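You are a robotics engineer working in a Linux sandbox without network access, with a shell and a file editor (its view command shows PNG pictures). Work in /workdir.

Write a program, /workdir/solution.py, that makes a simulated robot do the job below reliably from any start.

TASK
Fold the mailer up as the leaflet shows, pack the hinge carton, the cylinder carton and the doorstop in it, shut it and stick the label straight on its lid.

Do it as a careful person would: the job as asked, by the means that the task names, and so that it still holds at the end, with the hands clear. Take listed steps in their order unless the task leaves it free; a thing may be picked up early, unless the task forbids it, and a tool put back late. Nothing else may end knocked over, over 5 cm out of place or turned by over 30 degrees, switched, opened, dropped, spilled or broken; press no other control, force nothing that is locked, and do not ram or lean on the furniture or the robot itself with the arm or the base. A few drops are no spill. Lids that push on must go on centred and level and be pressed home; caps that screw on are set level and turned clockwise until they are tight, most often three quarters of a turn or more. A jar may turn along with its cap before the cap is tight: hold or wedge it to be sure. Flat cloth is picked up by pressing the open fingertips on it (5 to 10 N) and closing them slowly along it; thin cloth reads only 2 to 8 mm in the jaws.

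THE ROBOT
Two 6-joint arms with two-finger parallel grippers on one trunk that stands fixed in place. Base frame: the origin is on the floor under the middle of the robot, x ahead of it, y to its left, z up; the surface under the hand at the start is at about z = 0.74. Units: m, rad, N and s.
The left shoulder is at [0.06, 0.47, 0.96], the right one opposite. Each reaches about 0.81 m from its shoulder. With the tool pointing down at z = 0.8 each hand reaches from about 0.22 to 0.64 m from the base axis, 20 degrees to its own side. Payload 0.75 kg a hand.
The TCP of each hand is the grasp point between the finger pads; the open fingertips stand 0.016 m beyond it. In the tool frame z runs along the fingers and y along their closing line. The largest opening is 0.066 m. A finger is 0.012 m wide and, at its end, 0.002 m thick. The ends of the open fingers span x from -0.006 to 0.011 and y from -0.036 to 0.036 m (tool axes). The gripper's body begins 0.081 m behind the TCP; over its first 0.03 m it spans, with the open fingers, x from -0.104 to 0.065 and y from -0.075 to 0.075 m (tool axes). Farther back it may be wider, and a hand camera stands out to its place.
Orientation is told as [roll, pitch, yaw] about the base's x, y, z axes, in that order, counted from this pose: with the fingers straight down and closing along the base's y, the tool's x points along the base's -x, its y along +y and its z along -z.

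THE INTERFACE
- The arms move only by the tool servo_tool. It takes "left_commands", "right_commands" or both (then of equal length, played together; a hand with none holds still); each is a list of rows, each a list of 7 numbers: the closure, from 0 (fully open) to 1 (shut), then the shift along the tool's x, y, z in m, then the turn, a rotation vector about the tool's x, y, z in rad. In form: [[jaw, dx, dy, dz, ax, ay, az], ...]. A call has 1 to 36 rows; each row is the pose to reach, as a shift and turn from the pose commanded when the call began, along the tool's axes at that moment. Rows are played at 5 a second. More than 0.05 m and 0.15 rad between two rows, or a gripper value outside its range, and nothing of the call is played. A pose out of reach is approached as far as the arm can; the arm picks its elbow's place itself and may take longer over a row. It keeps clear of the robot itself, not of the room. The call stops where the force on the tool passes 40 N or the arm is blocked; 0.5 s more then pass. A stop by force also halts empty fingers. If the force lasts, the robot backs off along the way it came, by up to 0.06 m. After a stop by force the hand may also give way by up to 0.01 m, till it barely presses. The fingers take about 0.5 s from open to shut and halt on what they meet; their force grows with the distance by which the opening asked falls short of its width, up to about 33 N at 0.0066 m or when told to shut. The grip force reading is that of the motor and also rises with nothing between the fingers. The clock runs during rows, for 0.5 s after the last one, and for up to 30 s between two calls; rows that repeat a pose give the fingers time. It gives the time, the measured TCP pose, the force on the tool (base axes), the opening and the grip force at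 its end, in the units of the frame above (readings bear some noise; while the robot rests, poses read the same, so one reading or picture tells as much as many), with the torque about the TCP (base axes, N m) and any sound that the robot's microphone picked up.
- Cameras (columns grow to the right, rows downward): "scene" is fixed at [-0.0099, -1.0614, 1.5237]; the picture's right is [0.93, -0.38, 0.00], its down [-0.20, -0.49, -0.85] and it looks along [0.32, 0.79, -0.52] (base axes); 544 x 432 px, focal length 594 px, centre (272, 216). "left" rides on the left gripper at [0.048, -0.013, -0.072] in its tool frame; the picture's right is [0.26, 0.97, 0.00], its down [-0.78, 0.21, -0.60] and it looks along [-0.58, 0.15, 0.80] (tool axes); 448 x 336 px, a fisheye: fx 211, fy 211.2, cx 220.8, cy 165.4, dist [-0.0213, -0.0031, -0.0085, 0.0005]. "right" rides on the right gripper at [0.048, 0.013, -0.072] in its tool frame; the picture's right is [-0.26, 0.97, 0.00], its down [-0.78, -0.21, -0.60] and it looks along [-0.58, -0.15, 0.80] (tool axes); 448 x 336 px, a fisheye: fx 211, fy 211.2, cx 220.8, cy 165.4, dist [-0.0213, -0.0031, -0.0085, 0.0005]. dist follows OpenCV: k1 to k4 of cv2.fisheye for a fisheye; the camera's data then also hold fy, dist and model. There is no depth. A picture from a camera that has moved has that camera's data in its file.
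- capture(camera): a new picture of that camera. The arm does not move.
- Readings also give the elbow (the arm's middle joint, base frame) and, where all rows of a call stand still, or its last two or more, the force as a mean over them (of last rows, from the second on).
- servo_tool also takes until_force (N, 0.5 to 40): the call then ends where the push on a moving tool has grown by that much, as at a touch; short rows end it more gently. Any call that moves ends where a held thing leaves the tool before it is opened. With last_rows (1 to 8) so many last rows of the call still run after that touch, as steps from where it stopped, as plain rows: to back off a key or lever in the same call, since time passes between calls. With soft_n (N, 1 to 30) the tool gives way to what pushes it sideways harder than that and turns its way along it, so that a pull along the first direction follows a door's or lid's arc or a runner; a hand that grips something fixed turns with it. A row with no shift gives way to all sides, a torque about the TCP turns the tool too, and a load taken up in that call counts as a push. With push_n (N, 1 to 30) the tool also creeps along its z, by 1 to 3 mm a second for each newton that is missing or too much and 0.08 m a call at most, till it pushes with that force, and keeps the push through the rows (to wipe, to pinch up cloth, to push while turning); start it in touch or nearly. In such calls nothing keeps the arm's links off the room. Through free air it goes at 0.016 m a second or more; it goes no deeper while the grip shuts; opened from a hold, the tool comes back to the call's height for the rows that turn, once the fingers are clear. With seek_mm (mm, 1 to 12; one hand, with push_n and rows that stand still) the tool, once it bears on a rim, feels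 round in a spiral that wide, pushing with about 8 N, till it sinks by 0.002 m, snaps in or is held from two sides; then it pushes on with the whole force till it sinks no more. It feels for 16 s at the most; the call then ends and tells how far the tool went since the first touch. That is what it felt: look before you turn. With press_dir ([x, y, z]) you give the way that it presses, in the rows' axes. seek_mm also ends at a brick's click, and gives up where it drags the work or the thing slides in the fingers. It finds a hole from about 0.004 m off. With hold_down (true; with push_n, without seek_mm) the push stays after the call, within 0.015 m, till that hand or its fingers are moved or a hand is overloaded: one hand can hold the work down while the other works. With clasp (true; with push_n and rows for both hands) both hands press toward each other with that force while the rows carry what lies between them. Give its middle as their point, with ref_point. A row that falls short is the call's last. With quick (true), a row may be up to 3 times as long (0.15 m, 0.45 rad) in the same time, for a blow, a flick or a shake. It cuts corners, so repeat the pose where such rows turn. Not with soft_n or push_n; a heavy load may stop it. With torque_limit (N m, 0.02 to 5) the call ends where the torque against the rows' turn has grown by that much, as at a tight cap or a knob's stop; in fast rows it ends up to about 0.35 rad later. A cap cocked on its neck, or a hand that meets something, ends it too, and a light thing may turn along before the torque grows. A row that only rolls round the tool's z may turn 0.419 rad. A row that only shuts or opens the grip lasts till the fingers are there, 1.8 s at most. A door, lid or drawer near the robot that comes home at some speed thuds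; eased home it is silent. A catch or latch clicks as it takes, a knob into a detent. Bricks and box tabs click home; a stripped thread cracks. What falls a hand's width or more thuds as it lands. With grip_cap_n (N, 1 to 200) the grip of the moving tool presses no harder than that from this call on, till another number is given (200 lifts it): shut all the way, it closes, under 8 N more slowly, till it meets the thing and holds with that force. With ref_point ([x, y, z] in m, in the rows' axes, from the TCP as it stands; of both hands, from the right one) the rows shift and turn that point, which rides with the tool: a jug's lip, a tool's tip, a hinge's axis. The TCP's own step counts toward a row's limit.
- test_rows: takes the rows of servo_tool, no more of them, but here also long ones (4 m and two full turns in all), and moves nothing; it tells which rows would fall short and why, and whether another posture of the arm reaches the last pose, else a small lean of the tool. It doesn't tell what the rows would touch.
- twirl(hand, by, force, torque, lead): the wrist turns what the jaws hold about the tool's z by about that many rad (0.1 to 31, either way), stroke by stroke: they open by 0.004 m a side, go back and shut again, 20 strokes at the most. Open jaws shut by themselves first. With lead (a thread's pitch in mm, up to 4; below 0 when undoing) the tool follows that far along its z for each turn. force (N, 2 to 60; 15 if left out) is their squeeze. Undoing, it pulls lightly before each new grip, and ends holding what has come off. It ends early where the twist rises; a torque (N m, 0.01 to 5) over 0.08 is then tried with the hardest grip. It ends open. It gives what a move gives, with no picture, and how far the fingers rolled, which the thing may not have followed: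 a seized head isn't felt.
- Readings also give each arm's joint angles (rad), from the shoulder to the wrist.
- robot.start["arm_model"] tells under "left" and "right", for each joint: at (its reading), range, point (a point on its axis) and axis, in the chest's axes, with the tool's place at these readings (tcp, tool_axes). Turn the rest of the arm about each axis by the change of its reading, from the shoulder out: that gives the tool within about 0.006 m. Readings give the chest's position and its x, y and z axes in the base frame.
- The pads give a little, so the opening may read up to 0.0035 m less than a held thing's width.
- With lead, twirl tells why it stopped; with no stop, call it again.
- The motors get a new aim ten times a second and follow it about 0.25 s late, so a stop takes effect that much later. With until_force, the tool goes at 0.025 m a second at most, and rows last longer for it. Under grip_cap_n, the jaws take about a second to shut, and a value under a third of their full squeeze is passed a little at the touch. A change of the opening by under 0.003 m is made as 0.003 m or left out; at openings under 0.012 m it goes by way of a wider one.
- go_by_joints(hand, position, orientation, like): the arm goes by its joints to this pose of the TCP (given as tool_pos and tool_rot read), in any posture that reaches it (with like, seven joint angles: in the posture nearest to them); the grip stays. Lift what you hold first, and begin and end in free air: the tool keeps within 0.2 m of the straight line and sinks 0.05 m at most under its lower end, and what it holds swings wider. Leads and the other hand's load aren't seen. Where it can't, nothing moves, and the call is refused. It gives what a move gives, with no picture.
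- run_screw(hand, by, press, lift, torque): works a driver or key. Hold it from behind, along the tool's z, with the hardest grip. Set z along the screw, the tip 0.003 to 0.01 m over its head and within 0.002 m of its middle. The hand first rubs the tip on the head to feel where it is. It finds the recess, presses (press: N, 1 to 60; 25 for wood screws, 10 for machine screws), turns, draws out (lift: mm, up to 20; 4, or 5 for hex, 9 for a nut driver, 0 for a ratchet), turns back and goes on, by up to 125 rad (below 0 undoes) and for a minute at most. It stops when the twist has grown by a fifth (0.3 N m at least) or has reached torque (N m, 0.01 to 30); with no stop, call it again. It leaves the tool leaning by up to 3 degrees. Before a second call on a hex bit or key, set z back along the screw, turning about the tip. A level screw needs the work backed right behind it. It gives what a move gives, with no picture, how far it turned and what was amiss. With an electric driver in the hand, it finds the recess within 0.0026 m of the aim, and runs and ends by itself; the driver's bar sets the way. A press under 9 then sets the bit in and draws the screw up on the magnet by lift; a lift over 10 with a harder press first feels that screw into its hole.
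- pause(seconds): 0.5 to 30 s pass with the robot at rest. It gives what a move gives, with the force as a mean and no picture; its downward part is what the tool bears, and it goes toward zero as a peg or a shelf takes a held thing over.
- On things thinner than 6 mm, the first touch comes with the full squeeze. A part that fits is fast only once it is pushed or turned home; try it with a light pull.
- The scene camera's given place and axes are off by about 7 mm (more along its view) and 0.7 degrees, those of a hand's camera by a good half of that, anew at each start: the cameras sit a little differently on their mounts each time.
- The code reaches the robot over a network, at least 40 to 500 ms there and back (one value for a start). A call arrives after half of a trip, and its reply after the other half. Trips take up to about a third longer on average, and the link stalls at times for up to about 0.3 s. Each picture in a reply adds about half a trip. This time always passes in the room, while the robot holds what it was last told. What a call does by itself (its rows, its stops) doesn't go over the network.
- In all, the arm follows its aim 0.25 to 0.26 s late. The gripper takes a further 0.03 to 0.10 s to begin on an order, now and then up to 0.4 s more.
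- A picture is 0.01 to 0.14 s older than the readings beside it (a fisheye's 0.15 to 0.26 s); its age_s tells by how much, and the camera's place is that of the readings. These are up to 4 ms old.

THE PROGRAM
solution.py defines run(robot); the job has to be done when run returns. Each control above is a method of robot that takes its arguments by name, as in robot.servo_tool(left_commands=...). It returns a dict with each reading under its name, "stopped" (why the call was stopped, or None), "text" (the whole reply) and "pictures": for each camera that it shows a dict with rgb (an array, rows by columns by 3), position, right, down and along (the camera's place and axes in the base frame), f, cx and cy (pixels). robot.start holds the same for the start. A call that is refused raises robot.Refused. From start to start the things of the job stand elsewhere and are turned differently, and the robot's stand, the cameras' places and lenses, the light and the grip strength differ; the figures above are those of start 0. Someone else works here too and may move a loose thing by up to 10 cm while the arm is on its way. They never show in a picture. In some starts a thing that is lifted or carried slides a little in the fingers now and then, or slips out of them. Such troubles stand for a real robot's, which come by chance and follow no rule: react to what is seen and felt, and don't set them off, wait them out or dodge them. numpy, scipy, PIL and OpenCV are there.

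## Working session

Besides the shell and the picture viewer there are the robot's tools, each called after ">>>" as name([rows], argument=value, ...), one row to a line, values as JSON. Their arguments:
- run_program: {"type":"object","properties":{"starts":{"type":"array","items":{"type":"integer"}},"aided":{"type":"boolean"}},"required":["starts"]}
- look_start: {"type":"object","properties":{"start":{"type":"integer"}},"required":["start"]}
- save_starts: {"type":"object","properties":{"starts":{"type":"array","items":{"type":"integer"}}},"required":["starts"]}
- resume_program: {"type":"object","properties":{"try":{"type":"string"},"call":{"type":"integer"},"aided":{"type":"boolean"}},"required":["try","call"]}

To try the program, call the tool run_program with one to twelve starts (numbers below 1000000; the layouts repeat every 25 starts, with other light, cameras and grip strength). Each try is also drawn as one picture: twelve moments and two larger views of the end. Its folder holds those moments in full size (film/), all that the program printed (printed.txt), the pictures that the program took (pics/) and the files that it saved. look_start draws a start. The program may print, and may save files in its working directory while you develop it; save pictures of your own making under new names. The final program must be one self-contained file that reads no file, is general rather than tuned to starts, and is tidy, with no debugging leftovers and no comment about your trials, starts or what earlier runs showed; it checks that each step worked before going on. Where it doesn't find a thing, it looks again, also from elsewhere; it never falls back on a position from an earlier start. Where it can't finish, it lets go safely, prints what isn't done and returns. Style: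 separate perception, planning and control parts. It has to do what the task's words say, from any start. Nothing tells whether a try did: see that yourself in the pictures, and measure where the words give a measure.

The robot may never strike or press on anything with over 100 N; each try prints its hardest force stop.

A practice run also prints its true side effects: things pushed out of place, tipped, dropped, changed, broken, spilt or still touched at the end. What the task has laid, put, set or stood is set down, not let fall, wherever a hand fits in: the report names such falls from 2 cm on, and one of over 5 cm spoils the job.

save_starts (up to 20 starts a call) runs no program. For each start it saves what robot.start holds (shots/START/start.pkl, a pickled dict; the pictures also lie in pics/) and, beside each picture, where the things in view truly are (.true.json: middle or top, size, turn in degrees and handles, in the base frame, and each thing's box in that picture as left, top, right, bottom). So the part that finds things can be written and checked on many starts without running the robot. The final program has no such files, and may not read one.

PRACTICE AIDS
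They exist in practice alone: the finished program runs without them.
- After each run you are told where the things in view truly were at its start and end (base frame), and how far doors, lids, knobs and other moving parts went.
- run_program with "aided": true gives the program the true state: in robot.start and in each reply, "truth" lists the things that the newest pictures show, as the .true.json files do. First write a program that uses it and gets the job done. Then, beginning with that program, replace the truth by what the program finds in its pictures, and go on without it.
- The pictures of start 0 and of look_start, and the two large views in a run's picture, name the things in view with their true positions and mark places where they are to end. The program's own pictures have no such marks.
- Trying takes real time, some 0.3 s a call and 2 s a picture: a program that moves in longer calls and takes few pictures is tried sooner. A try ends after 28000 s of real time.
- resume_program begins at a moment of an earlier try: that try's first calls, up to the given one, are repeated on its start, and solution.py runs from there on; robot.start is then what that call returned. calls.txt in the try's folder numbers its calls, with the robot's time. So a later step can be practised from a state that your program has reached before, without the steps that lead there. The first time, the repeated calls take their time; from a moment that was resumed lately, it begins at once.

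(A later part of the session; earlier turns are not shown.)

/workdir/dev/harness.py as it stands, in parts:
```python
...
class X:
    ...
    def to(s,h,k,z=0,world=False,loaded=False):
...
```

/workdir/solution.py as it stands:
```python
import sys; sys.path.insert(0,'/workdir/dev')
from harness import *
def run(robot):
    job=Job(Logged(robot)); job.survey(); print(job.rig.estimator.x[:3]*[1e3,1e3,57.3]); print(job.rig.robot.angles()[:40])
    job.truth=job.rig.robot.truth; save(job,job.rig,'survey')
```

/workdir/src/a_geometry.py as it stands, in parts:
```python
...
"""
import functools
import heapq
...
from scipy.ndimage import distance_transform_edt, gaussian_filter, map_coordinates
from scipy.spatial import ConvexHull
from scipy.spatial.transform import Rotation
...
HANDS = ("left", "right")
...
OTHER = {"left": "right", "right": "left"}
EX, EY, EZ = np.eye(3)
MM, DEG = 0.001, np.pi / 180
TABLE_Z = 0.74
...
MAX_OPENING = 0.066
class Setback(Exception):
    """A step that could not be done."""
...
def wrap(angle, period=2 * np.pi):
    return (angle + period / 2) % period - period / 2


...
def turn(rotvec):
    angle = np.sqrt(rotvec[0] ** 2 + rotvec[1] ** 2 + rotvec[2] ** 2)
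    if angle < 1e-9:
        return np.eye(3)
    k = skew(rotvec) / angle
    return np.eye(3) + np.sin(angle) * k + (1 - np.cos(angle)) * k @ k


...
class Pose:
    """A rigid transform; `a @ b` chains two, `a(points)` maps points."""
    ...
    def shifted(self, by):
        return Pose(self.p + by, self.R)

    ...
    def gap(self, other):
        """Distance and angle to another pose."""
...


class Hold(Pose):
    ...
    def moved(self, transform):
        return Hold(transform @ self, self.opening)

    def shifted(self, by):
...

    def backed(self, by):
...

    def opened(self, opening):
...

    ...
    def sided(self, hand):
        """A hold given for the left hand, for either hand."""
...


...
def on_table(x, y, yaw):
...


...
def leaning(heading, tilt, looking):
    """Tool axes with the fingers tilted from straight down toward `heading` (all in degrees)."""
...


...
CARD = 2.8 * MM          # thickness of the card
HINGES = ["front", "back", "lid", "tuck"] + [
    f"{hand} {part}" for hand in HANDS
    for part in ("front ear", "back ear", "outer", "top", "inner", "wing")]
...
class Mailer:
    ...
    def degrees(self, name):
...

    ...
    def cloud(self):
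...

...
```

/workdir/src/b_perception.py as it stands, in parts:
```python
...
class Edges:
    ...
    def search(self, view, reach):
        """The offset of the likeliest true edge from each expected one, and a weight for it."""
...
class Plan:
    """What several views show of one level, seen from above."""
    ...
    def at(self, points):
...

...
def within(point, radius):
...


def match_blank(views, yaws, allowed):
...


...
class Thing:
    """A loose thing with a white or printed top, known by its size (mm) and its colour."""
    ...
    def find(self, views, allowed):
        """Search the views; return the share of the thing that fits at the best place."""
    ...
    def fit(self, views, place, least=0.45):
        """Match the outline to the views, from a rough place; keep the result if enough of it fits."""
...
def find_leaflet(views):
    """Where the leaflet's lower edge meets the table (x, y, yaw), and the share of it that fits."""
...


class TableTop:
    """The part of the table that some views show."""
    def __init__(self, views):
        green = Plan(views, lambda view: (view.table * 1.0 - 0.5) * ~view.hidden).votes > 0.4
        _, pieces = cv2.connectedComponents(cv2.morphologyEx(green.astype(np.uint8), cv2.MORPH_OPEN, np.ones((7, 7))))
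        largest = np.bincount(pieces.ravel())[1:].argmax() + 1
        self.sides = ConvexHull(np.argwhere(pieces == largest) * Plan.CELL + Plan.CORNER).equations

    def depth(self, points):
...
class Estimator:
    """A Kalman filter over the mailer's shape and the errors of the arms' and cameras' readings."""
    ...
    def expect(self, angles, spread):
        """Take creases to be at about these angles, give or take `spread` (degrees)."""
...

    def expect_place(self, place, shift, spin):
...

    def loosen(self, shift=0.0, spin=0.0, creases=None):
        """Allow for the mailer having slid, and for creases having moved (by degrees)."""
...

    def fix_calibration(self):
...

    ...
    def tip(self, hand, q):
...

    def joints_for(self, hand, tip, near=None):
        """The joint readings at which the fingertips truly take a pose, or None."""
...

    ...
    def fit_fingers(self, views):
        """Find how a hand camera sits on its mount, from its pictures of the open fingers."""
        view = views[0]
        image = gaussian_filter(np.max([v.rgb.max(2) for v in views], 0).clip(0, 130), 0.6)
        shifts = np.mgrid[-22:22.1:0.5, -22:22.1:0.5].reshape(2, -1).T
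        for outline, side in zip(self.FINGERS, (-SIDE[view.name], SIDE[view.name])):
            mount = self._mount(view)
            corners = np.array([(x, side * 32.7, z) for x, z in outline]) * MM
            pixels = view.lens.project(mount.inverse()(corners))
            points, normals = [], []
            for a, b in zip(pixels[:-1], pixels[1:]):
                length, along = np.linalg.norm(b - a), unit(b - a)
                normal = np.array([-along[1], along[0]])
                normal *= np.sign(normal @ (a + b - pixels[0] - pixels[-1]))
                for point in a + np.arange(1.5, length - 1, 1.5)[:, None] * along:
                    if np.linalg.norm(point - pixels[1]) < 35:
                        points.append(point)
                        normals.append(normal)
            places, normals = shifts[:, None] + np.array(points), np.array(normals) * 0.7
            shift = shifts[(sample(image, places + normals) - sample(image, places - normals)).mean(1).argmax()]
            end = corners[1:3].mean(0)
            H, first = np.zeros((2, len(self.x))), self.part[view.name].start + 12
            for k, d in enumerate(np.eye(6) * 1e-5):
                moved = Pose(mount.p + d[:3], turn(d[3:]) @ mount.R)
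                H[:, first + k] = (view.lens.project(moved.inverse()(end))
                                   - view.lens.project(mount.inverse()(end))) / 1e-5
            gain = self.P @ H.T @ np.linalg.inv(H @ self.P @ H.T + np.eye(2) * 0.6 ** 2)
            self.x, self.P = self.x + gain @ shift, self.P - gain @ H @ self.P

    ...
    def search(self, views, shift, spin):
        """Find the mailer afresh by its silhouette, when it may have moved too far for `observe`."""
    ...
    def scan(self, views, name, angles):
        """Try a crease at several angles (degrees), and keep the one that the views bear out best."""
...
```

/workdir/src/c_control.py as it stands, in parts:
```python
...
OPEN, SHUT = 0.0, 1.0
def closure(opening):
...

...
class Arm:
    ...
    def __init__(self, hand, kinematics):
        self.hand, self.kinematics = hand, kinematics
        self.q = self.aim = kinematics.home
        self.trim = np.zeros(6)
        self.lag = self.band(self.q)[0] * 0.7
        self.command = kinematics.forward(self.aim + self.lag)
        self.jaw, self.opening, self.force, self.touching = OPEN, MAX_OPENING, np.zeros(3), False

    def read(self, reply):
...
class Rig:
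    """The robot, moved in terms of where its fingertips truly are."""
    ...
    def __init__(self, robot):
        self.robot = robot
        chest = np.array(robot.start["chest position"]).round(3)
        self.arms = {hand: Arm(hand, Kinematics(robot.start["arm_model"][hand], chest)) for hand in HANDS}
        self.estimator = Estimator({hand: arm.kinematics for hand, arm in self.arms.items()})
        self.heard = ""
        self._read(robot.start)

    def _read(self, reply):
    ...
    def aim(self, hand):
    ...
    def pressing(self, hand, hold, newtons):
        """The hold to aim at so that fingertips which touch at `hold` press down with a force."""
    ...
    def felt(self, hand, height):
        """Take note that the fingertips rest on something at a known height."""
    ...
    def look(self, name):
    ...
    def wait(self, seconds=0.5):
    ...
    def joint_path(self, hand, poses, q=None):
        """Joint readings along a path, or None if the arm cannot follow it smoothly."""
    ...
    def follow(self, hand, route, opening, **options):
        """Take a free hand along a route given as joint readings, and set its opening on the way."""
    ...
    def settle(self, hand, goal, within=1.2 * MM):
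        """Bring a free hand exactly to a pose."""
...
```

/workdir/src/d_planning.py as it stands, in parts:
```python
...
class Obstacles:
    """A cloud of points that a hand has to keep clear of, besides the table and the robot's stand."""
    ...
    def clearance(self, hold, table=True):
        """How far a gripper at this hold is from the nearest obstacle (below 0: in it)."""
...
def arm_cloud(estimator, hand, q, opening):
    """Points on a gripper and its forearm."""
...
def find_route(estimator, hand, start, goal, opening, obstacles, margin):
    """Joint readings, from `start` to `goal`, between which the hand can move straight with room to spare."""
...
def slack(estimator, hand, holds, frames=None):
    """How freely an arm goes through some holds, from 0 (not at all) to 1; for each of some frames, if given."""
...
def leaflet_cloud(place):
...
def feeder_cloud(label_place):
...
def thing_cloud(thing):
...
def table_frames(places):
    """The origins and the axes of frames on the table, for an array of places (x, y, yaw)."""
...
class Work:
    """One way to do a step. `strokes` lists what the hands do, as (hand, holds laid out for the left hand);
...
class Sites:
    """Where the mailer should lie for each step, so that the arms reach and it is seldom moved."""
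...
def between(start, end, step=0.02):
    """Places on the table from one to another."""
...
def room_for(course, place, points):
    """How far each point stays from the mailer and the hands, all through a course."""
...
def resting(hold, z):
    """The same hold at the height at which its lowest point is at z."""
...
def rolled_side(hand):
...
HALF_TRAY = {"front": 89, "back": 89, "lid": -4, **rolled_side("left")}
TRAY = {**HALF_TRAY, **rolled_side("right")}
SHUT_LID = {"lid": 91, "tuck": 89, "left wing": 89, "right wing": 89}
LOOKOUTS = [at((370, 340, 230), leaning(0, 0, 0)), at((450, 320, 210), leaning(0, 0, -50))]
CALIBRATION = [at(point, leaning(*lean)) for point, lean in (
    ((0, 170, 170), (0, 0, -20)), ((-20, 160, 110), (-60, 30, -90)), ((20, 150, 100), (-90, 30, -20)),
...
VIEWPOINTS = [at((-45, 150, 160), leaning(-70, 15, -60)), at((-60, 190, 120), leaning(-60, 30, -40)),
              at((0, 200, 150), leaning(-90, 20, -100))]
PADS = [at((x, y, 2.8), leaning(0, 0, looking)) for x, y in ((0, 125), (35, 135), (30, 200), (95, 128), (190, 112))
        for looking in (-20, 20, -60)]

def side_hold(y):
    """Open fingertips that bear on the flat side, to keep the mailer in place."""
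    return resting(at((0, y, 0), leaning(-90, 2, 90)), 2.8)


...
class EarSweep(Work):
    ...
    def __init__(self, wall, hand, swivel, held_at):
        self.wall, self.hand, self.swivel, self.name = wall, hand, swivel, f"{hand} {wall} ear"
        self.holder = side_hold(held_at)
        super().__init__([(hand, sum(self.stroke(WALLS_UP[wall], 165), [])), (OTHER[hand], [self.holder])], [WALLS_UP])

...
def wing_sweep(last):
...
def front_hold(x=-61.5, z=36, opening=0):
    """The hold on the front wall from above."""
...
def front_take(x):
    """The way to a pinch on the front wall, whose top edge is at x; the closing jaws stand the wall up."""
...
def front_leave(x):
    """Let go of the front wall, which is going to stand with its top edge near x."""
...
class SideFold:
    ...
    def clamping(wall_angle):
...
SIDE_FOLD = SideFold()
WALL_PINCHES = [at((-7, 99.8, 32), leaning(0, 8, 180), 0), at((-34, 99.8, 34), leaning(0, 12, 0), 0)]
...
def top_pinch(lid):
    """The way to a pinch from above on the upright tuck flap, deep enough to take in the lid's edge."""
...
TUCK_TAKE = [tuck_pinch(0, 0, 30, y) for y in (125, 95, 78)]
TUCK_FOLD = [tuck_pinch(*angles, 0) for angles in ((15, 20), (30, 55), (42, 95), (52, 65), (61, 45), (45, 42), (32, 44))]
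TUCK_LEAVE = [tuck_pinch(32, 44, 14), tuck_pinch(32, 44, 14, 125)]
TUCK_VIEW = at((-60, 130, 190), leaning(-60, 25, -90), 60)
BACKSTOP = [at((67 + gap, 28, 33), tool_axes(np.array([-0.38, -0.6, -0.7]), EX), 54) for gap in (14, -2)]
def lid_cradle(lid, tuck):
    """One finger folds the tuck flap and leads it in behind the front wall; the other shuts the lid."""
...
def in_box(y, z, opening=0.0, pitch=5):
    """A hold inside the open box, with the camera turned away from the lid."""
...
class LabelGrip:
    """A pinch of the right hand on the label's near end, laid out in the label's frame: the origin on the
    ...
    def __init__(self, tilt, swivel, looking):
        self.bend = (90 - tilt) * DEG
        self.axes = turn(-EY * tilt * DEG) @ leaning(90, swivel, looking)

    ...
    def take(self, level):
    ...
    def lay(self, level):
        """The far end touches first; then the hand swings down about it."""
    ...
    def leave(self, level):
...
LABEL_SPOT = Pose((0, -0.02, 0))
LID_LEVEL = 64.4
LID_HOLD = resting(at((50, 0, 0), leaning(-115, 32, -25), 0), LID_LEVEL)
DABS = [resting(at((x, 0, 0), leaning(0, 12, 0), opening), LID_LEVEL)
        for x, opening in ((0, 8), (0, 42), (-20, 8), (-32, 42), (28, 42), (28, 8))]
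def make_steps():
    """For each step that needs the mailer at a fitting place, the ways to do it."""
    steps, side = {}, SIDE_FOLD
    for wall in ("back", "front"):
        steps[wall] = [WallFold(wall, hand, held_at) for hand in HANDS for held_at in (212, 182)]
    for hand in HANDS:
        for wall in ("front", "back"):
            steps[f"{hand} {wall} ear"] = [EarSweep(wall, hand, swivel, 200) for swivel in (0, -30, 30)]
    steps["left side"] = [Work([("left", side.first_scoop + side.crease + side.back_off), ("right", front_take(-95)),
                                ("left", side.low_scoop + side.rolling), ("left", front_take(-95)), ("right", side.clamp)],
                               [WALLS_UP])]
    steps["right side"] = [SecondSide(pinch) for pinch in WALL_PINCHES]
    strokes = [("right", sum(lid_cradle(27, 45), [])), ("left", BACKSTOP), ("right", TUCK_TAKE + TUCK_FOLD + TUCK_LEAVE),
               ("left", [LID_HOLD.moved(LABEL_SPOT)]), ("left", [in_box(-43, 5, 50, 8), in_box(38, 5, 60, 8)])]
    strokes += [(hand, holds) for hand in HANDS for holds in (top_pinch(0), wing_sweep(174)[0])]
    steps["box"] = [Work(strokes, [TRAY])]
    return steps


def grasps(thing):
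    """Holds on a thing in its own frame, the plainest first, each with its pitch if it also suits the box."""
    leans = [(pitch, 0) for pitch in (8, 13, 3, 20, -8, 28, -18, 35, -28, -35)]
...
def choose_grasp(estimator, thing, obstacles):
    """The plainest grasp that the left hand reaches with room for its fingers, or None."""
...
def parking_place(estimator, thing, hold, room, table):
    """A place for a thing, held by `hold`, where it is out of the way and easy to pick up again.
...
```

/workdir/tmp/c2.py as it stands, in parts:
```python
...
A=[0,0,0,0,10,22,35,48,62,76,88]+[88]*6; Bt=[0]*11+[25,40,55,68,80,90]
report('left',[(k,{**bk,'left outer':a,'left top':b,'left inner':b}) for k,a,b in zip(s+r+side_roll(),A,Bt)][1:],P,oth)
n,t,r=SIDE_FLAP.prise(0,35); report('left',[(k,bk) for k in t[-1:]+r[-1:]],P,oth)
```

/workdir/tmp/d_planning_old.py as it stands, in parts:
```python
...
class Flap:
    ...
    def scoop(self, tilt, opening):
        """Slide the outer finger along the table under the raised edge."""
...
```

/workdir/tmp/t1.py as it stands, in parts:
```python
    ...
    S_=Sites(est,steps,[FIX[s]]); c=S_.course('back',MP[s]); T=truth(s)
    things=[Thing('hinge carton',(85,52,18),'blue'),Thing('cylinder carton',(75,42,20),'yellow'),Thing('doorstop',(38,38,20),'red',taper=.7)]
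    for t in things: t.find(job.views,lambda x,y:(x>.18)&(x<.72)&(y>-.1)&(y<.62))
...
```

View /workdir/tmp/a.png

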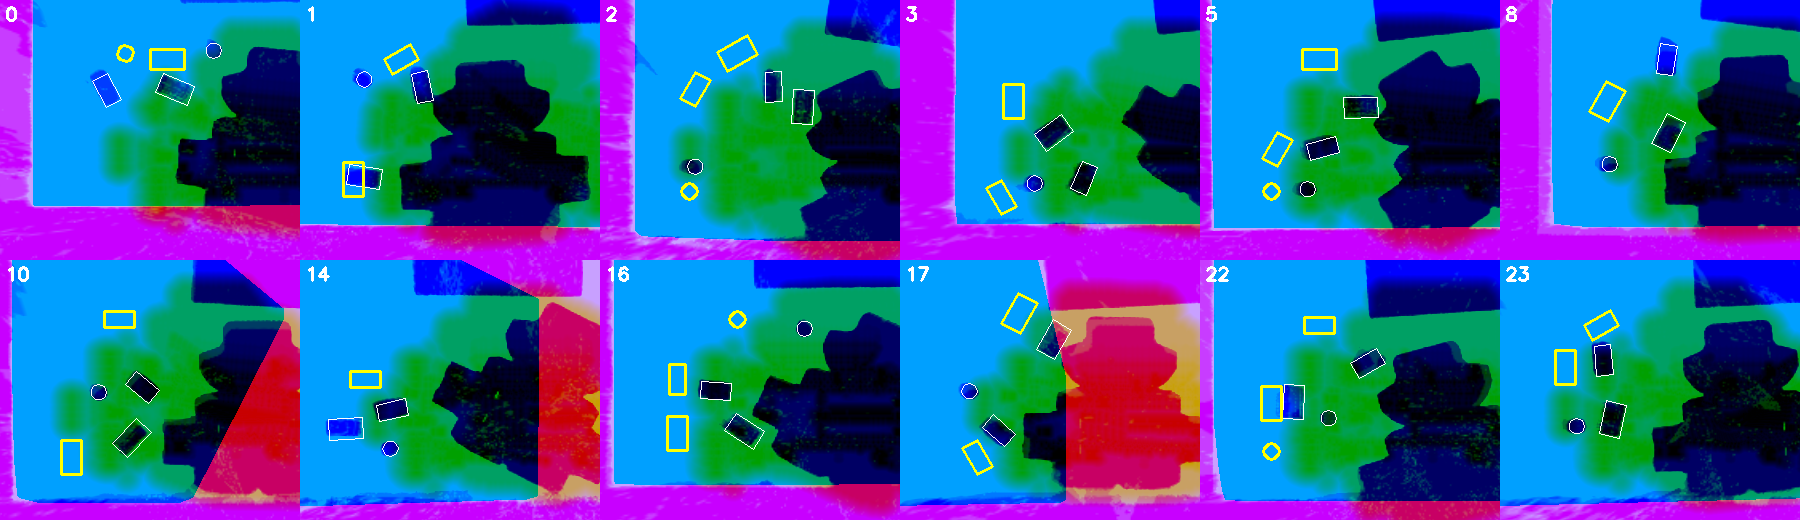

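```bash
cd /workdir && python - <<'E'
s=open('src/b_perception.py').read()
s=s.replace('''        largest = np.bincount(pieces.ravel())[1:].argmax() + 1
        self.sides = ConvexHull(np.argwhere(pieces == largest) * Plan.CELL + Plan.CORNER).equations
''','''        sizes = np.r_[0, np.bincount(pieces.ravel())[1:]]
        self.sides = ConvexHull(np.argwhere(sizes[pieces] > sizes.max() / 5) * Plan.CELL + Plan.CORNER).equations
''')
open('src/b_perception.py','w').write(s)
s=open('src/d_planning.py').read()
s+='''

def choose_label_grip(estimator, label, base):
    """The pinch on the label that the right arm manages best, both at the feeder and over the lid."""
    def rating(grip):
        over, down = grip.lay(LID_LEVEL)
        taking = [hold.moved(on_table(*label.place)) for hold in sum(grip.take(label.level / MM), [])]
        laying = [hold.moved(base @ LABEL_SPOT) for hold in [over] + down + grip.leave(LID_LEVEL)]
        free = min(slack(estimator, "right", holds) for holds in (taking, laying))
        room = min(Obstacles([]).clearance(hold) for hold in (taking[0], laying[-2], laying[-1]))
        return grip.oddness + 3 * (1 - free) ** 2 + 100 * (free <= 0) + max(0.035 - room, 0) * 100

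    return min((LabelGrip(tilt, swivel, looking) for tilt in (45, 38, 55, 65) for swivel in range(-45, 61, 10)
                for looking in (90, -90)), key=rating)
'''
s=s.replace('''        self.bend = (90 - tilt) * DEG
''','''        self.bend, self.oddness = (90 - tilt) * DEG, abs(tilt - 45) / 25 + (swivel / 50) ** 2
''')
open('src/d_planning.py','w').write(s)
E
cat > src/e_job.py <<'E'


# ======================================================================================
# The job
# ======================================================================================

class Worker:
    """What the robot knows of the bench, and the moves of its hands over it."""

    def __init__(self, robot):
        self.rig = Rig(robot)
        self.things = [Thing("hinge carton", (85, 52, 18), "blue"), Thing("cylinder carton", (75, 42, 20), "yellow"),
                       Thing("doorstop", (38, 38, 20), "red", taper=0.7)]
        self.label = Thing("label", (80, 62, 0), "white", level=0.075)
        self.fixed = []

    @property
    def estimator(self):
        return self.rig.estimator

    @property
    def mailer(self):
        return self.estimator.mailer

    def loose(self, but=None):
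        """The things that lie on the table."""
        return [thing for thing in self.things if thing is not but and thing.place is not None and thing.level == 0]

    def placed(self, hand, hold):
        """A hold laid out for the left hand in the mailer's frame, for either hand in the base frame."""
        return hold.sided(hand).moved(self.mailer.base)

    def obstacles(self, hand, but=None, loaded=False):
        other = self.rig.arms[OTHER[hand]]
        return Obstacles([self.mailer.cloud(), arm_cloud(self.estimator, other.hand, other.q, other.opening),
                          *self.fixed, *map(thing_cloud, self.loose(but))], loaded)

    def travel(self, hand, goal, load=None):
        """Take a hand through free air to a hold in the base frame."""
        arm, end = self.rig.arms[hand], self.estimator.joints_for(hand, goal)
        if end is None:
            raise Setback(f"the {hand} arm cannot reach {np.round(goal.p, 3)}")
        obstacles = self.obstacles(hand, load, load is not None)
        for margin in (0.022, 0.012, 0.005):
            route = find_route(self.estimator, hand, arm.q, end, arm.opening if load else goal.opening, obstacles, margin)
            if route:
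                return self.check(self.rig.follow(hand, route, goal.opening, carrying=load is not None))
        raise Setback(f"the {hand} hand finds no free way to {np.round(goal.p, 3)}")

    def goto(self, hand, hold):
        self.travel(hand, self.placed(hand, hold))

    def move(self, hand, holds, speed=0.14, newtons=0, **options):
        """Take a hand straight through holds in the base frame, bearing down with a force if one is given."""
        if newtons:
            holds, options["touching"] = [self.rig.pressing(hand, hold, newtons) for hold in holds], True
        self.check(self.rig.move({hand: holds}, speed, **options))

    def stroke(self, hand, holds, speed=0.14, newtons=0, **options):
        self.move(hand, [self.placed(hand, hold) for hold in holds], speed, newtons, **options)

    @staticmethod
    def check(stop):
        if stop:
            raise Setback(stop)

    def rise(self, hand, by=0.07):
        self.move(hand, [self.rig.aim(hand).shifted(EZ * by)])

    def let_go(self):
        """After a setback: open whatever grips, and back both hands out of the work."""
        for hand in HANDS:
            hold = self.rig.tip(hand)
            hold = hold.opened(min(hold.opening + 0.016, MAX_OPENING))
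            if self.obstacles(hand).clearance(hold) < 0.025:
                self.rig.grip(hand, closure(hold.opening), grip_cap_n=200)
                for way in ([hold.backed(0.05), hold.backed(0.06).shifted(EZ * 0.04)], [hold.shifted(EZ * 0.06)]):
                    if self.rig.joint_path(hand, way):
                        self.rig.move({hand: way}, 0.06)
                        break

    def observe(self, views, shift=0.02):
        """Fit the mailer to views, searching for it if need be. Return whether it was found."""
        before = self.estimator.x, self.estimator.P
        for reach in (0, shift, 0.06):
            self.estimator.x, self.estimator.P = before[0].copy(), before[1].copy()
            if reach:
                self.estimator.search(views, reach, reach * 5)
            if min(self.estimator.observe(view) for view in views) > 0.55:
                return True
        self.estimator.x, self.estimator.P = before
        return False

    def see(self, hand, slide=0.004):
        """Align a hand with the mailer by its own camera. Tell if the mailer has moved since the hand set out."""
        before = self.mailer.base
        self.estimator.loosen(slide, slide * 5)
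        self.observe([self.rig.look(hand)])
        shift, spin = before.gap(self.mailer.base)
        if shift > 0.02 or spin > 8 * DEG:
            raise Setback("the mailer has moved")

    def view_from(self, hand, holds):
        """A picture from the first of some holds that the hand can get to."""
        for hold in holds:
            goal = self.placed(hand, hold)
            if slack(self.estimator, hand, [goal]) > 0.1 and self.obstacles(hand).clearance(goal) > 0.02:
                try:
                    self.travel(hand, goal)
                    break
                except Setback:
                    continue
        self.rig.wait()
        return self.rig.look(hand)

    def inspect(self, doubtful, viewpoints=VIEWPOINTS):
        """Look the mailer over with both hands. `doubtful` lists the angles that some creases may have."""
        for k in range(3):
            views = [self.view_from(hand, viewpoints[k:] + VIEWPOINTS) for hand in HANDS]
            self.estimator.search(views, 0.012 + 0.02 * k, 0.08 + 0.08 * k)
            self.estimator.loosen(creases={name: 3 for name in HINGES if abs(self.mailer.degrees(name)) > 3})
            self.estimator.loosen(creases={name: 15 for name in doubtful})
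            for view in views:
                self.estimator.observe(view)
            for name, angles in doubtful.items():
                self.estimator.scan(views, name, angles)
            self.estimator.loosen(0.003, DEG)
            if self.observe(views):
                return views
        raise Setback("the mailer is not to be made out")


class Job(Worker):
    """The steps of the work. Each is checked by eye, and tried again if it has not worked."""

    TRIES = 4
    SLOTS = {"hinge carton": 38, "cylinder carton": -43, "doorstop": -6}

    def __init__(self, robot):
        super().__init__(robot)
        self.done, self.sites, self.table = [], None, None

    def steps(self):
        """Each step's name, and a function that has one go at it and tells whether it has worked."""
        steps = {"find everything": self.survey}
        for wall in ("back", "front"):
            steps[f"fold the {wall} wall"] = functools.partial(self.fold_wall, wall)
        for hand in HANDS:
            for wall in ("front", "back"):
                steps[f"fold the {hand} {wall} ear"] = functools.partial(self.fold_ear, hand, wall)
        steps["roll the left side"], steps["roll the right side"] = self.roll_left_side, self.roll_right_side
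        for thing in self.things:
            steps[f"pack the {thing.name}"] = functools.partial(self.pack, thing)
        for hand in HANDS:
            steps[f"fold the {hand} wing"] = functools.partial(self.fold_wing, hand)
        return {**steps, "fold the tuck flap": self.fold_tuck, "shut the lid": self.shut_lid,
                "stick the label on": self.stick_label}

    def achieve(self, name, step):
        for attempt in range(self.TRIES):
            try:
                if step(attempt):
                    return True
            except Setback as setback:
                print(f"{name}: {setback}")
                self.let_go()
        return False

    def work(self):
        for name, step in self.steps().items():
            if name not in self.done:
                if not self.achieve(name, step):
                    break
                self.done.append(name)
        return [name for name in self.steps() if name not in self.done]

    @contextlib.contextmanager
    def changing(self, outcome, doubtful=None, viewpoints=VIEWPOINTS):
        """Round a piece of handling that should bring creases to the angles in `outcome`: afterwards,
        also after a setback, the hands come away and look at what has become of the mailer."""
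        before = {name: self.mailer.degrees(name) for name in outcome}
        try:
            yield
        except Setback as setback:
            print(f"setback: {setback}")
            self.let_go()
        self.estimator.expect(outcome, 6)
        spans = {name: sorted((before[name], outcome[name])) for name in outcome}
        self.inspect({**{name: np.arange(low - 10, high + 15, 5) for name, (low, high) in spans.items()},
                      **(doubtful or {})}, viewpoints)

    # ---- finding things ----

    def survey(self, attempt):
        """Find the blank, calibrate the arms on it, then find everything else."""
        self.rig.reset_calibration()
        rig, estimator = self.rig, self.estimator
        views = [rig.view(name, data) for name, data in rig.robot.start["pictures"].items() if not attempt]
        for hold in LOOKOUTS:
            hold = hold.shifted(EY * 0.06 * (0, 1, -1, 0)[attempt]).moved(on_table(0, 0, 0))
            self.check(rig.move({hand: [hold.sided(hand)] for hand in HANDS}, rest=2))
            views += [rig.look(hand) for hand in HANDS]
        place, _ = match_blank(views, np.arange(-60, 61, 5) * DEG, within((0.32, 0), 0.32))
        estimator.expect_place(place, 0.03, 0.1)
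        frame = on_table(np.clip(place[0], 0.33, 0.37), np.clip(place[1], -0.05, 0.05), place[2] * 0.3)
        close, shares = [], []
        for k, hold in enumerate(CALIBRATION):
            self.check(rig.move({hand: [hold.sided(hand).moved(frame)] for hand in HANDS}, rest=2))
            for hand in HANDS:
                close.append(rig.look(hand))
                shares.append((estimator.observe_flat if k < 2 else estimator.observe)(close[-1]))
        if sorted(shares)[attempt] < 0.55:
            return False
        for hand in HANDS:
            estimator.fit_fingers([view for view in close if view.name == hand])
        estimator.fix_calibration()
        views += close
        for view in views:
            estimator.place(view)
        for thing in self.things:
            thing.find(views, lambda x, y: (x > 0.15) & (x < 0.8) & (y > -0.1) & (y < 0.7))
        self.label.find(views, lambda x, y: (x > 0.2) & (x < 0.75) & (y > -0.65) & (y < -0.08))
        if any(thing.place is None for thing in self.things + [self.label]):
            return False
        self.label.place[2] = wrap(self.label.place[2], np.pi)
        self.fixed = [leaflet_cloud(find_leaflet(views)[0]), feeder_cloud(self.label.place)]
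        self.table, self.sites = TableTop(views), Sites(estimator, STEPS, self.fixed)
        return True

    def relocate(self, thing, views):
        """Find a thing on the table: where it was, near there, or anywhere. Tell whether it has stayed put."""
        before, thing.level = thing.place, 0.0
        if thing.fit(views, before) > 0.6 or thing.find(views, within(before, 0.14)) > 0.55:
            return np.linalg.norm(thing.place[:2] - before[:2]) < 0.015 and abs(wrap(thing.place[2] - before[2], np.pi)) < 0.2
        for hold in LOOKOUTS + SEARCHES:
            self.travel("left", hold.moved(on_table(0, 0, 0)))
            self.rig.wait()
            views = views + [self.rig.look("left")]
            if thing.find(views, lambda x, y: (x > 0.15) & (np.abs(y) < 0.75)) > 0.55:
                return False
        raise Setback(f"the {thing.name} is nowhere to be seen")

    # ---- moving things ----

    def pick(self, thing):
        """Take a thing off the table with the left hand. Return the grasp, and its pitch if it suits the box."""
        for _ in range(5):
            obstacles = Obstacles([*self.fixed, *map(thing_cloud, self.loose(thing)), self.mailer.cloud()])
            choice = choose_grasp(self.estimator, thing, obstacles)
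            if choice is None:
                raise Setback(f"the {thing.name} is out of reach")
            grasp, before = choice[0], thing.pose
            self.travel("left", grasp.moved(before).shifted(EZ * 0.07))
            self.rig.wait()
            if not self.relocate(thing, [self.rig.look("left")]):
                continue
            there = min((grasp.moved(thing.pose @ Pose(R=turn(EZ * half))) for half in (0, np.pi)),
                        key=lambda hold: hold.gap(self.rig.tip("left"))[1])
            self.move("left", [there.shifted(EZ * 0.028)])
            self.rig.settle("left", there.shifted(EZ * 0.028))
            self.move("left", [there], 0.06, rest=1)
            if abs(self.rig.grip("left", SHUT, grip_cap_n=10) - thing.size[1] + 0.002) < 0.005:
                self.move("left", [there.opened(0).shifted(EZ * 0.035)], 0.08, carrying=True)
                return choice
            self.move("left", [there, there.shifted(EZ * 0.07)], grip_cap_n=200)
        raise Setback(f"the {thing.name} is not to be gripped")

    def put(self, thing, hold, above):
        """Carry the thing in hand to a hold, coming down from a height, and set it down there."""
        hold = hold.opened(0)
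        try:
            self.travel("left", hold.shifted(EZ * above), thing)
            self.move("left", [hold.shifted(EZ * 0.022)], 0.1, carrying=True)
        except Setback:
            thing.place = np.r_[self.rig.tip("left").p[:2], thing.place[2]]
            raise
        self.rig.settle("left", hold.shifted(EZ * 0.022))
        self.move("left", [hold], 0.04, touching=True, rest=1)
        hold = hold.opened(min(thing.size[1] + 0.007, MAX_OPENING))
        self.move("left", [hold.shifted(EZ * 0.002)], 0.5, rest=2, grip_cap_n=200)
        self.move("left", [hold.shifted(EZ * 0.03), hold.shifted(EZ * max(above, 0.06))], 0.1)

    def park(self, thing, grasp, course):
        """Set the thing in hand down where it is out of the way, and easy to pick up for packing."""
        others = cKDTree(np.vstack([*self.fixed, *map(thing_cloud, self.loose(thing))]))

        def room(points):
            return np.minimum(room_for(course, self.mailer.place, points), others.query(points)[0])

        place = parking_place(self.estimator, thing, grasp, room, self.table)
        self.put(thing, grasp.moved(on_table(*place)), 0.035)
        thing.place = place

    def clear_way(self, course):
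        for _ in range(2 * len(self.things)):
            rooms = {thing: room_for(course, self.mailer.place, thing_cloud(thing)).min() for thing in self.loose()}
            if not rooms or min(rooms.values()) > 0.013:
                return
            thing = min(rooms, key=rooms.get)
            self.park(thing, self.pick(thing)[0], course)

    def prepare(self, step):
        """Make room for a step, and bring the mailer to where it can be done. Return the way to do it."""
        for _ in range(8):
            course = self.sites.course(step, self.mailer.place)
            site, work = course[0]
            self.clear_way(course)
            if (site == self.mailer.place).all():
                return work
            (self.tow if self.mailer.degrees("left inner") > 60 else self.drag)(site)
        raise Setback("the mailer does not come to a place where the hands reach it")

    def drag(self, site):
        """Both hands bear on the card and slide it over the table."""
        for share in (1, 0.6, 0.3):
            places = between(self.mailer.place, self.mailer.place + (site - self.mailer.place) * share)
            pads = {hand: choose_pad(self.estimator, hand, self.mailer, places, self.fixed) for hand in HANDS}
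            if None not in pads.values():
                break
        else:
            raise Setback("the hands find no place to bear on the card")
        for hand in HANDS:
            self.goto(hand, pads[hand].shifted(EZ * 0.05))
        self.estimator.loosen(0.004, 0.02)
        self.observe([self.rig.look(hand) for hand in HANDS])
        places = between(self.mailer.place, places[-1])
        paths = {hand: [pads[hand].sided(hand).moved(on_table(*place)) for place in places] for hand in HANDS}
        self.check(self.rig.move({hand: [path[0].shifted(EZ * 0.01)] for hand, path in paths.items()}))
        paths = {hand: [self.rig.pressing(hand, hold, 10) for hold in path] for hand, path in paths.items()}
        self.check(self.rig.move({hand: path[:1] for hand, path in paths.items()}, 0.03, touching=True))
        self.check(self.rig.move({hand: path[1:] for hand, path in paths.items()}, 0.05, touching=True, spin=0.25))
        self.check(self.rig.move({hand: [self.rig.tip(hand).shifted(EZ * 0.07)] for hand in HANDS}, 0.1, rest=2))
        self.estimator.expect_place(places[-1], 0.01, 0.05)
        views = [self.rig.look(hand) for hand in HANDS]
        self.estimator.search(views, 0.015, 0.08)
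        if not self.observe(views):
            self.inspect({})

    def pinch_wall(self, pinch):
        """The left hand takes the finished double wall."""
        self.goto("left", pinch.opened(0.04).backed(0.075))
        self.see("left")
        self.stroke("left", [pinch.opened(0.04).backed(0.04), pinch.opened(0.03)], 0.1)
        if not 0.004 < self.rig.grip("left", SHUT, grip_cap_n=200) < 0.016:
            raise Setback("the double wall is not between the fingers")

    def release_wall(self):
        hold = self.rig.tip("left").opened(0.03)
        self.rig.grip("left", closure(hold.opening))
        self.move("left", [hold.backed(0.075)])

    def tow(self, site):
        """The left hand takes the double wall and slides the mailer over the table."""
        places = between(self.mailer.place, site)
        pinch = max(WALL_PINCHES, key=lambda hold: slack(self.estimator, "left", [hold], table_frames(places)).min())
        self.view_from("right", VIEWPOINTS[2:] + VIEWPOINTS)
        self.pinch_wall(pinch)
        self.travel("right", LOOKOUTS[0].sided("right").moved(on_table(0, 0, 0)))
        self.move("left", [pinch.moved(on_table(*place)) for place in places[1:]], 0.06, spin=0.3, rest=1)
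        self.estimator.expect_place(site, 0.005, 0.05)
        self.release_wall()
        self.inspect({})

    # ---- folding the tray ----

    def hold_down(self, hand, hold, newtons):
        self.goto(hand, hold.shifted(EZ * 0.07))
        self.see(hand)
        self.stroke(hand, [hold.shifted(EZ * 0.01)])
        self.stroke(hand, [hold], 0.03, 10)
        self.rig.felt(hand, TABLE_Z + CARD)
        self.stroke(hand, [hold], 0.03, newtons)

    def fold_wall(self, wall, attempt):
        work = self.prepare(wall)
        hand, ear = work.hand, f"{work.hand} {wall} ear"
        self.view_from(hand, VIEWPOINTS)
        self.hold_down(OTHER[hand], work.holder, 15)
        self.goto(hand, work.approach[0])
        self.see(hand)
        with self.changing({wall: 62, ear: -5}, {ear: range(-30, 41, 5), **({"lid": range(-20, 11, 5)} if wall == "back" else {})}):
            self.stroke(hand, work.approach[1:])
            self.stroke(hand, work.touch, 0.02, touching=True)
            self.stroke(hand, [work.rock[0].opened(MAX_OPENING)], 0.05, 11)
            self.rig.grip(hand, closure(work.rock[0].opening), grip_cap_n=3)
            self.stroke(hand, work.rock[1:], newtons=11, spin=0.5)
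            self.stroke(hand, work.clear, grip_cap_n=200)
            self.estimator.expect({ear: 6}, 6)
            self.see(hand, 0.003)
            self.goto(hand, work.scoop[0])
            self.stroke(hand, work.scoop[1:2])
            self.stroke(hand, [resting(work.scoop[1], 0)], 0.02, 6)
            self.rig.felt(hand, TABLE_Z)
            self.stroke(hand, [resting(work.scoop[1], 5)], 0.04)
            self.stroke(hand, work.scoop[2:], 0.03, touching=True)
            self.stroke(hand, work.lift, 0.04, rest=2)
            self.stroke(hand, work.fold, 0.05, spin=0.4, touching=True)
            self.stroke(hand, work.ease, 0.05, spin=0.4)
            self.stroke(hand, work.leave, 0.08)
            self.estimator.expect({wall: 62}, 6)
            self.rise(OTHER[hand])
        return self.mailer.degrees(wall) > 45

    def fold_ear(self, hand, wall, attempt):
        ear = f"{hand} {wall} ear"
        work = self.prepare(ear)
        self.view_from(hand, VIEWPOINTS)
        self.hold_down(OTHER[hand], work.holder, 12)
        angle = self.mailer.degrees(wall) - (4 if wall == "front" else 8)
        there, back = work.stroke(angle, 164 + 5 * attempt)
        self.goto(hand, there[0])
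        self.see(hand)
        with self.changing({ear: 83}):
            self.stroke(hand, there[1:], 0.07)
            self.stroke(hand, back, 0.12)
            self.estimator.expect({ear: 83}, 6)
            self.rise(OTHER[hand])
        return self.mailer.degrees(ear) > 80 - 2 * attempt

    def pinch_front(self, hand):
        """Take the front wall from above and stand it up."""
        way = front_take(-61.5 - 63 * np.cos(self.mailer.angle["front"]))
        self.goto(hand, way[0])
        self.see(hand)
        self.stroke(hand, way[1:2])
        self.stroke(hand, way[2:], 0.06)
        if not 0.0006 < self.rig.grip(hand, SHUT, grip_cap_n=20) < 0.006:
            raise Setback("the front wall is not between the fingers")
        self.estimator.expect({"front": 88}, 2)

    def roll(self, hand):
        """Stand a side up, roll it over the ears and work its tabs into their slots. Tell whether they clicked."""
        side = SIDE_FOLD
        self.rig.heard = ""
        self.stroke(hand, side.stand, 0.07)
        self.stroke(hand, side.roll, 0.045, touching=True, grip_cap_n=200)
        self.stroke(hand, side.squeeze, 0.03, touching=True, rest=3)
        for hold in side.rock:
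            if "click" not in self.rig.heard:
                self.stroke(hand, [hold], spin=0.15, touching=True, rest=2)
        self.stroke(hand, side.squeeze[1:] + side.leave)
        return "click" in self.rig.heard

    def roll_left_side(self, attempt):
        self.prepare("left side")
        side, front = SIDE_FOLD, self.mailer.degrees("front")
        self.view_from("left", VIEWPOINTS)
        self.pinch_front("right")
        self.goto("left", side.first_scoop[0])
        self.see("left")
        self.stroke("right", [front_hold(z=84)])
        self.stroke("left", side.first_scoop[1:], 0.06)
        self.stroke("right", [front_hold()], 0.05, 3)
        self.stroke("left", side.crease, 0.08)
        self.stroke("left", side.back_off, 0.1)
        self.stroke("right", front_leave(-80), 0.1, grip_cap_n=200)
        self.estimator.expect({"front": front + 5, "left outer": 37}, 8)
        self.inspect({})
        clamp = side.clamping(self.mailer.degrees("back") - 4)
        self.goto("right", clamp[0])
        self.see("right")
        self.pinch_front("left")
        self.stroke("left", [front_hold()], 0.03, 2)
        self.stroke("right", clamp[1:2])
        self.stroke("right", clamp[2:], 0.03, 7, rest=1)
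        self.stroke("left", front_leave(-64), 0.1, grip_cap_n=200)
        self.estimator.expect({"front": 86, "back": 86, "left outer": 25}, 6)
        self.goto("left", side.low_scoop[0])
        self.see("left")
        self.stroke("left", side.low_scoop[1:], 0.06)
        clicked = self.roll("left")
        self.estimator.expect(HALF_TRAY, 2)
        self.stroke("right", [clamp[-1].shifted(EZ * 0.03), clamp[-1].shifted(EZ * 0.07 + EY * 0.05)])
        self.inspect({})
        return clicked

    def roll_right_side(self, attempt):
        work, side = self.prepare("right side"), SIDE_FOLD
        self.view_from("right", VIEWPOINTS)
        self.pinch_wall(work.pinch)
        self.goto("right", side.high_scoop[0])
        self.see("right")
        self.stroke("left", work.tilt, spin=0.3, touching=True)
        self.stroke("right", side.high_scoop[1:], 0.08)
        self.stroke("left", work.tilt[-2::-1], spin=0.25, touching=True)
        self.stroke("left", [work.pinch], 0.03, 3)
        clicked = self.roll("right")
        self.estimator.expect(rolled_side("right"), 2)
        self.release_wall()
        self.inspect({})
        return clicked

    # ---- packing ----

    def pack(self, thing, attempt):
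        course = self.sites.course("box", self.mailer.place)
        self.prepare("box")
        self.travel("right", LOOKOUTS[0].sided("right").moved(on_table(0, 0, 0)))
        if thing.round:
            self.goto("left", in_box(-6, 90))
            self.see("left")
            self.stroke("left", [in_box(-6, 30)])
            self.stroke("left", [in_box(-6, 8)], 0.06)
            self.stroke("left", [in_box(-6, 8, 52)], 0.04, rest=2)
            self.stroke("left", [in_box(-6, 10, 42), in_box(-6, 100, 42)])
        grasp, pitch = self.pick(thing)
        if pitch is None:
            self.park(thing, grasp, course)
            grasp, pitch = self.pick(thing)
        self.estimator.loosen(0.004, 0.02)
        slot = in_box(self.SLOTS[thing.name], 4 + CARD / MM, 0, pitch or 8)
        self.move("left", [self.rig.aim("left").shifted(EZ * 0.05)], carrying=True)
        self.put(thing, self.placed("left", slot), 0.095)
        thing.level, thing.place = CARD, np.r_[self.placed("left", slot).p[:2], self.mailer.place[2]]
        view = self.view_from("left", [in_box(0, 130, 66).shifted(-EX * 0.01)])
        return thing.fit([view], thing.place) > 0.4

    # ---- shutting the lid ----

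    def pinch_lid(self, hand):
        way = top_pinch(0)
        self.goto(hand, way[0])
        self.see(hand)
        self.stroke(hand, way[1:])
        self.rig.settle(hand, self.placed(hand, way[-1]))
        if not 0.0006 < self.rig.grip(hand, SHUT, grip_cap_n=200) < 0.006:
            raise Setback("the lid is not between the fingers")
        self.estimator.expect({"lid": 0, "tuck": 0}, 2)

    def release_lid(self, hand):
        self.stroke(hand, [hold.opened(0.04) for hold in top_pinch(0)[::-1]], 0.2)

    def fold_wing(self, hand, attempt):
        wing = f"{hand} wing"
        self.prepare("box")
        self.view_from(hand, VIEWPOINTS)
        self.pinch_lid(OTHER[hand])
        there, back = wing_sweep(174 + 3 * attempt)
        self.goto(hand, there[0])
        self.see(hand)
        with self.changing({wing: 85}):
            self.stroke(hand, there[1:], 0.07)
            self.stroke(hand, back, 0.12)
            self.estimator.expect({wing: 85}, 6)
            self.release_lid(OTHER[hand])
        return self.mailer.degrees(wing) > 80 - 2 * attempt

    def fold_tuck(self, attempt):
        self.pinch_lid("left")
        self.goto("right", TUCK_TAKE[0])
        self.see("right")
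        with self.changing({"lid": 27, "tuck": 42}, viewpoints=[TUCK_VIEW]):
            self.stroke("right", TUCK_TAKE[1:], 0.06)
            self.rig.settle("right", self.placed("right", TUCK_TAKE[-1]))
            if not 0.0006 < self.rig.grip("right", SHUT) < 0.006:
                raise Setback("the tuck flap is not between the fingers")
            self.release_lid("left")
            self.goto("left", at((-10, 200, 190), leaning(-70, 35, -90), 0))
            self.stroke("right", TUCK_FOLD, 0.06, spin=0.45, touching=True, rest=1)
            self.stroke("right", TUCK_LEAVE[:1], rest=1)
            self.stroke("right", TUCK_LEAVE[1:], 0.08)
        return self.mailer.degrees("tuck") > 28

    def shut_lid(self, attempt):
        self.goto("left", BACKSTOP[0])
        self.stroke("left", BACKSTOP[1:], 0.04, touching=True, rest=1)
        self.see("right", 0.003)
        fold, shut = lid_cradle(self.mailer.degrees("lid"), 45)
        self.goto("right", fold[0])
        with self.changing({"lid": 91, "tuck": 89}):
            self.stroke("right", fold[1:] + shut[:2], 0.04, touching=True)
            self.stroke("right", shut[2:], 0.03, 6, rest=2)
            self.stroke("right", [shut[2].backed(0.06)], 0.06)
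            self.estimator.expect(SHUT_LID, 2)
            self.stroke("left", [BACKSTOP[0], BACKSTOP[0].backed(0.06)], 0.06)
        return self.mailer.degrees("lid") > 84

    # ---- the label ----

    def stick_label(self, attempt):
        label, level = self.label, self.label.level / MM
        grip = choose_label_grip(self.estimator, label, self.mailer.base)
        under, pinch, peel = grip.take(level)
        self.travel("right", under[0].shifted(EZ * 0.06 - EX * 0.02).moved(on_table(*label.place)))
        self.rig.wait()
        label.fit([self.rig.look("right")], label.place)
        feeder = on_table(*label.place)
        self.move("right", [under[0].shifted(-EX * 0.012).moved(feeder)], 0.08)
        self.move("right", [hold.moved(feeder) for hold in under], 0.04, rest=1)
        self.move("right", [hold.moved(feeder) for hold in pinch], 0.03, rest=3)
        self.move("right", [hold.moved(feeder) for hold in peel], 0.04)
        over, down = grip.lay(LID_LEVEL)
        self.view_from("left", [at((90, 190, 130), leaning(-110, 30, -110))])
        self.travel("right", over.shifted(EZ * 0.045).moved(self.mailer.base @ LABEL_SPOT), label)
        self.see("right")
        spot = self.mailer.base @ LABEL_SPOT
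        self.move("right", [over.moved(spot)], 0.06)
        self.rig.settle("right", over.moved(spot))
        self.move("right", [hold.moved(spot) for hold in down], 0.03, touching=True, rest=1)
        self.travel("left", LID_HOLD.shifted(EZ * 0.035).moved(spot))
        self.move("left", [LID_HOLD.shifted(EZ * 0.01).moved(spot)])
        self.move("left", [LID_HOLD.moved(spot)], 0.03, 10)
        self.move("right", [hold.moved(spot) for hold in grip.leave(LID_LEVEL)], 0.03)
        self.rise("left", 0.05)
        self.view_from("left", VIEWPOINTS[1:])
        self.see("left")
        spot = self.mailer.base @ LABEL_SPOT
        self.travel("right", DABS[0].shifted(EZ * 0.03).moved(spot))
        for dab in DABS:
            dab = dab.moved(spot)
            self.move("right", [dab.shifted(EZ * 0.012)], 0.1)
            self.move("right", [dab], 0.04, 5)
            self.move("right", [dab.shifted(EZ * 0.012)], 0.06)
        self.inspect({})
        return True


def run(robot):
    undone = Job(robot).work()
    print(f"Not done: {', '.join(undone)}." if undone else "The mailer is folded, packed, shut and labelled.")
E
python - <<'E'
s=open('/workdir/src/a_geometry.py').read().replace('import functools','import contextlib\nimport functools').replace('import ConvexHull','import ConvexHull, cKDTree'); open('/workdir/src/a_geometry.py','w').write(s)
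s=open('/workdir/src/c_control.py').read()
s=s.replace('''        self.estimator = Estimator({hand: arm.kinematics for hand, arm in self.arms.items()})
        self.heard = ""
        self._read(robot.start)
''','''        self.estimator, self.heard = None, ""
        self.reset_calibration()
        self._read(robot.start)

    def reset_calibration(self):
        self.estimator = Estimator({hand: arm.kinematics for hand, arm in self.arms.items()})
''')
open('/workdir/src/c_control.py','w').write(s)
s=open('/workdir/src/d_planning.py').read()
s=s.replace('''CALIBRATION = [''','''SEARCHES = [at((300, 470, 200), leaning(0, 0, 0)), at((380, 180, 260), leaning(0, 10, -30)), at((420, 330, 200), leaning(0, 0, -170))]
CALIBRATION = [''')
s=s.replace('''def side_hold(y):''','''def choose_pad(estimator, hand, mailer, places, fixed):
    """Where a hand can bear on flat card all the way through some places, or None."""
    frames, obstacles, rated = table_frames(places), Obstacles(fixed), []
    for k, pad in enumerate(PADS):
        if pad.p[0] < 0.06 or mailer.degrees("back") < 5:
            free = slack(estimator, hand, [pad.sided(hand).shifted(EZ * z) for z in (-0.01, 0.07)], frames).min()
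            room = min(obstacles.clearance(pad.sided(hand).moved(on_table(*place)), False) for place in places[[0, -1]])
            if free > 0.02 and room > 0.008:
                rated.append((0.04 * k + (1 - free) ** 2 + max(0.035 - room, 0) * 50, k))
    return PADS[min(rated)[1]] if rated else None


def side_hold(y):''')
s=s.replace('''    steps["box"] = [Work(strokes, [TRAY])]
    return steps
''','''    steps["box"] = [Work(strokes, [TRAY])]
    return steps


STEPS = make_steps()
''')
open('/workdir/src/d_planning.py','w').write(s)
E
cat dev/dry.py
```

```text
"""dev: run solution.py against a kinematic stand-in (no pictures)"""
import sys,os,runpy,collections; sys.path.insert(0,'/workdir/dev'); os.chdir('/workdir/tmp')
import harness; from harness import *
class Dummy:
    start={}; Refused=RuntimeError
    def capture(s,**k): return {'text':'','pictures':{}}
    def pause(s,**k): return {'text':''}
def send(s,steps,options,resume=True):
    for h in steps[0]:
        a=s.arms[h]; a.command,a.jaw=steps[-1][h]; a.q=a.aim; a.opening=(1-a.jaw)*.066
    s.robot.time+=len(steps)/5+.5
Rig._send=send; Rig.wait=lambda s,t=0:None
X.shot=X.see=X.ang=lambda *a,**k:None; harness.brief=lambda:None; harness.save=lambda *a:None
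r0=harness.restore
def restore(*a):
    r=r0(*a); r.robot.truth=collections.defaultdict(lambda:collections.defaultdict(float)); return r
harness.restore=restore
runpy.run_path('/workdir/solution.py')['run'](Dummy()); print('dry ok')
```

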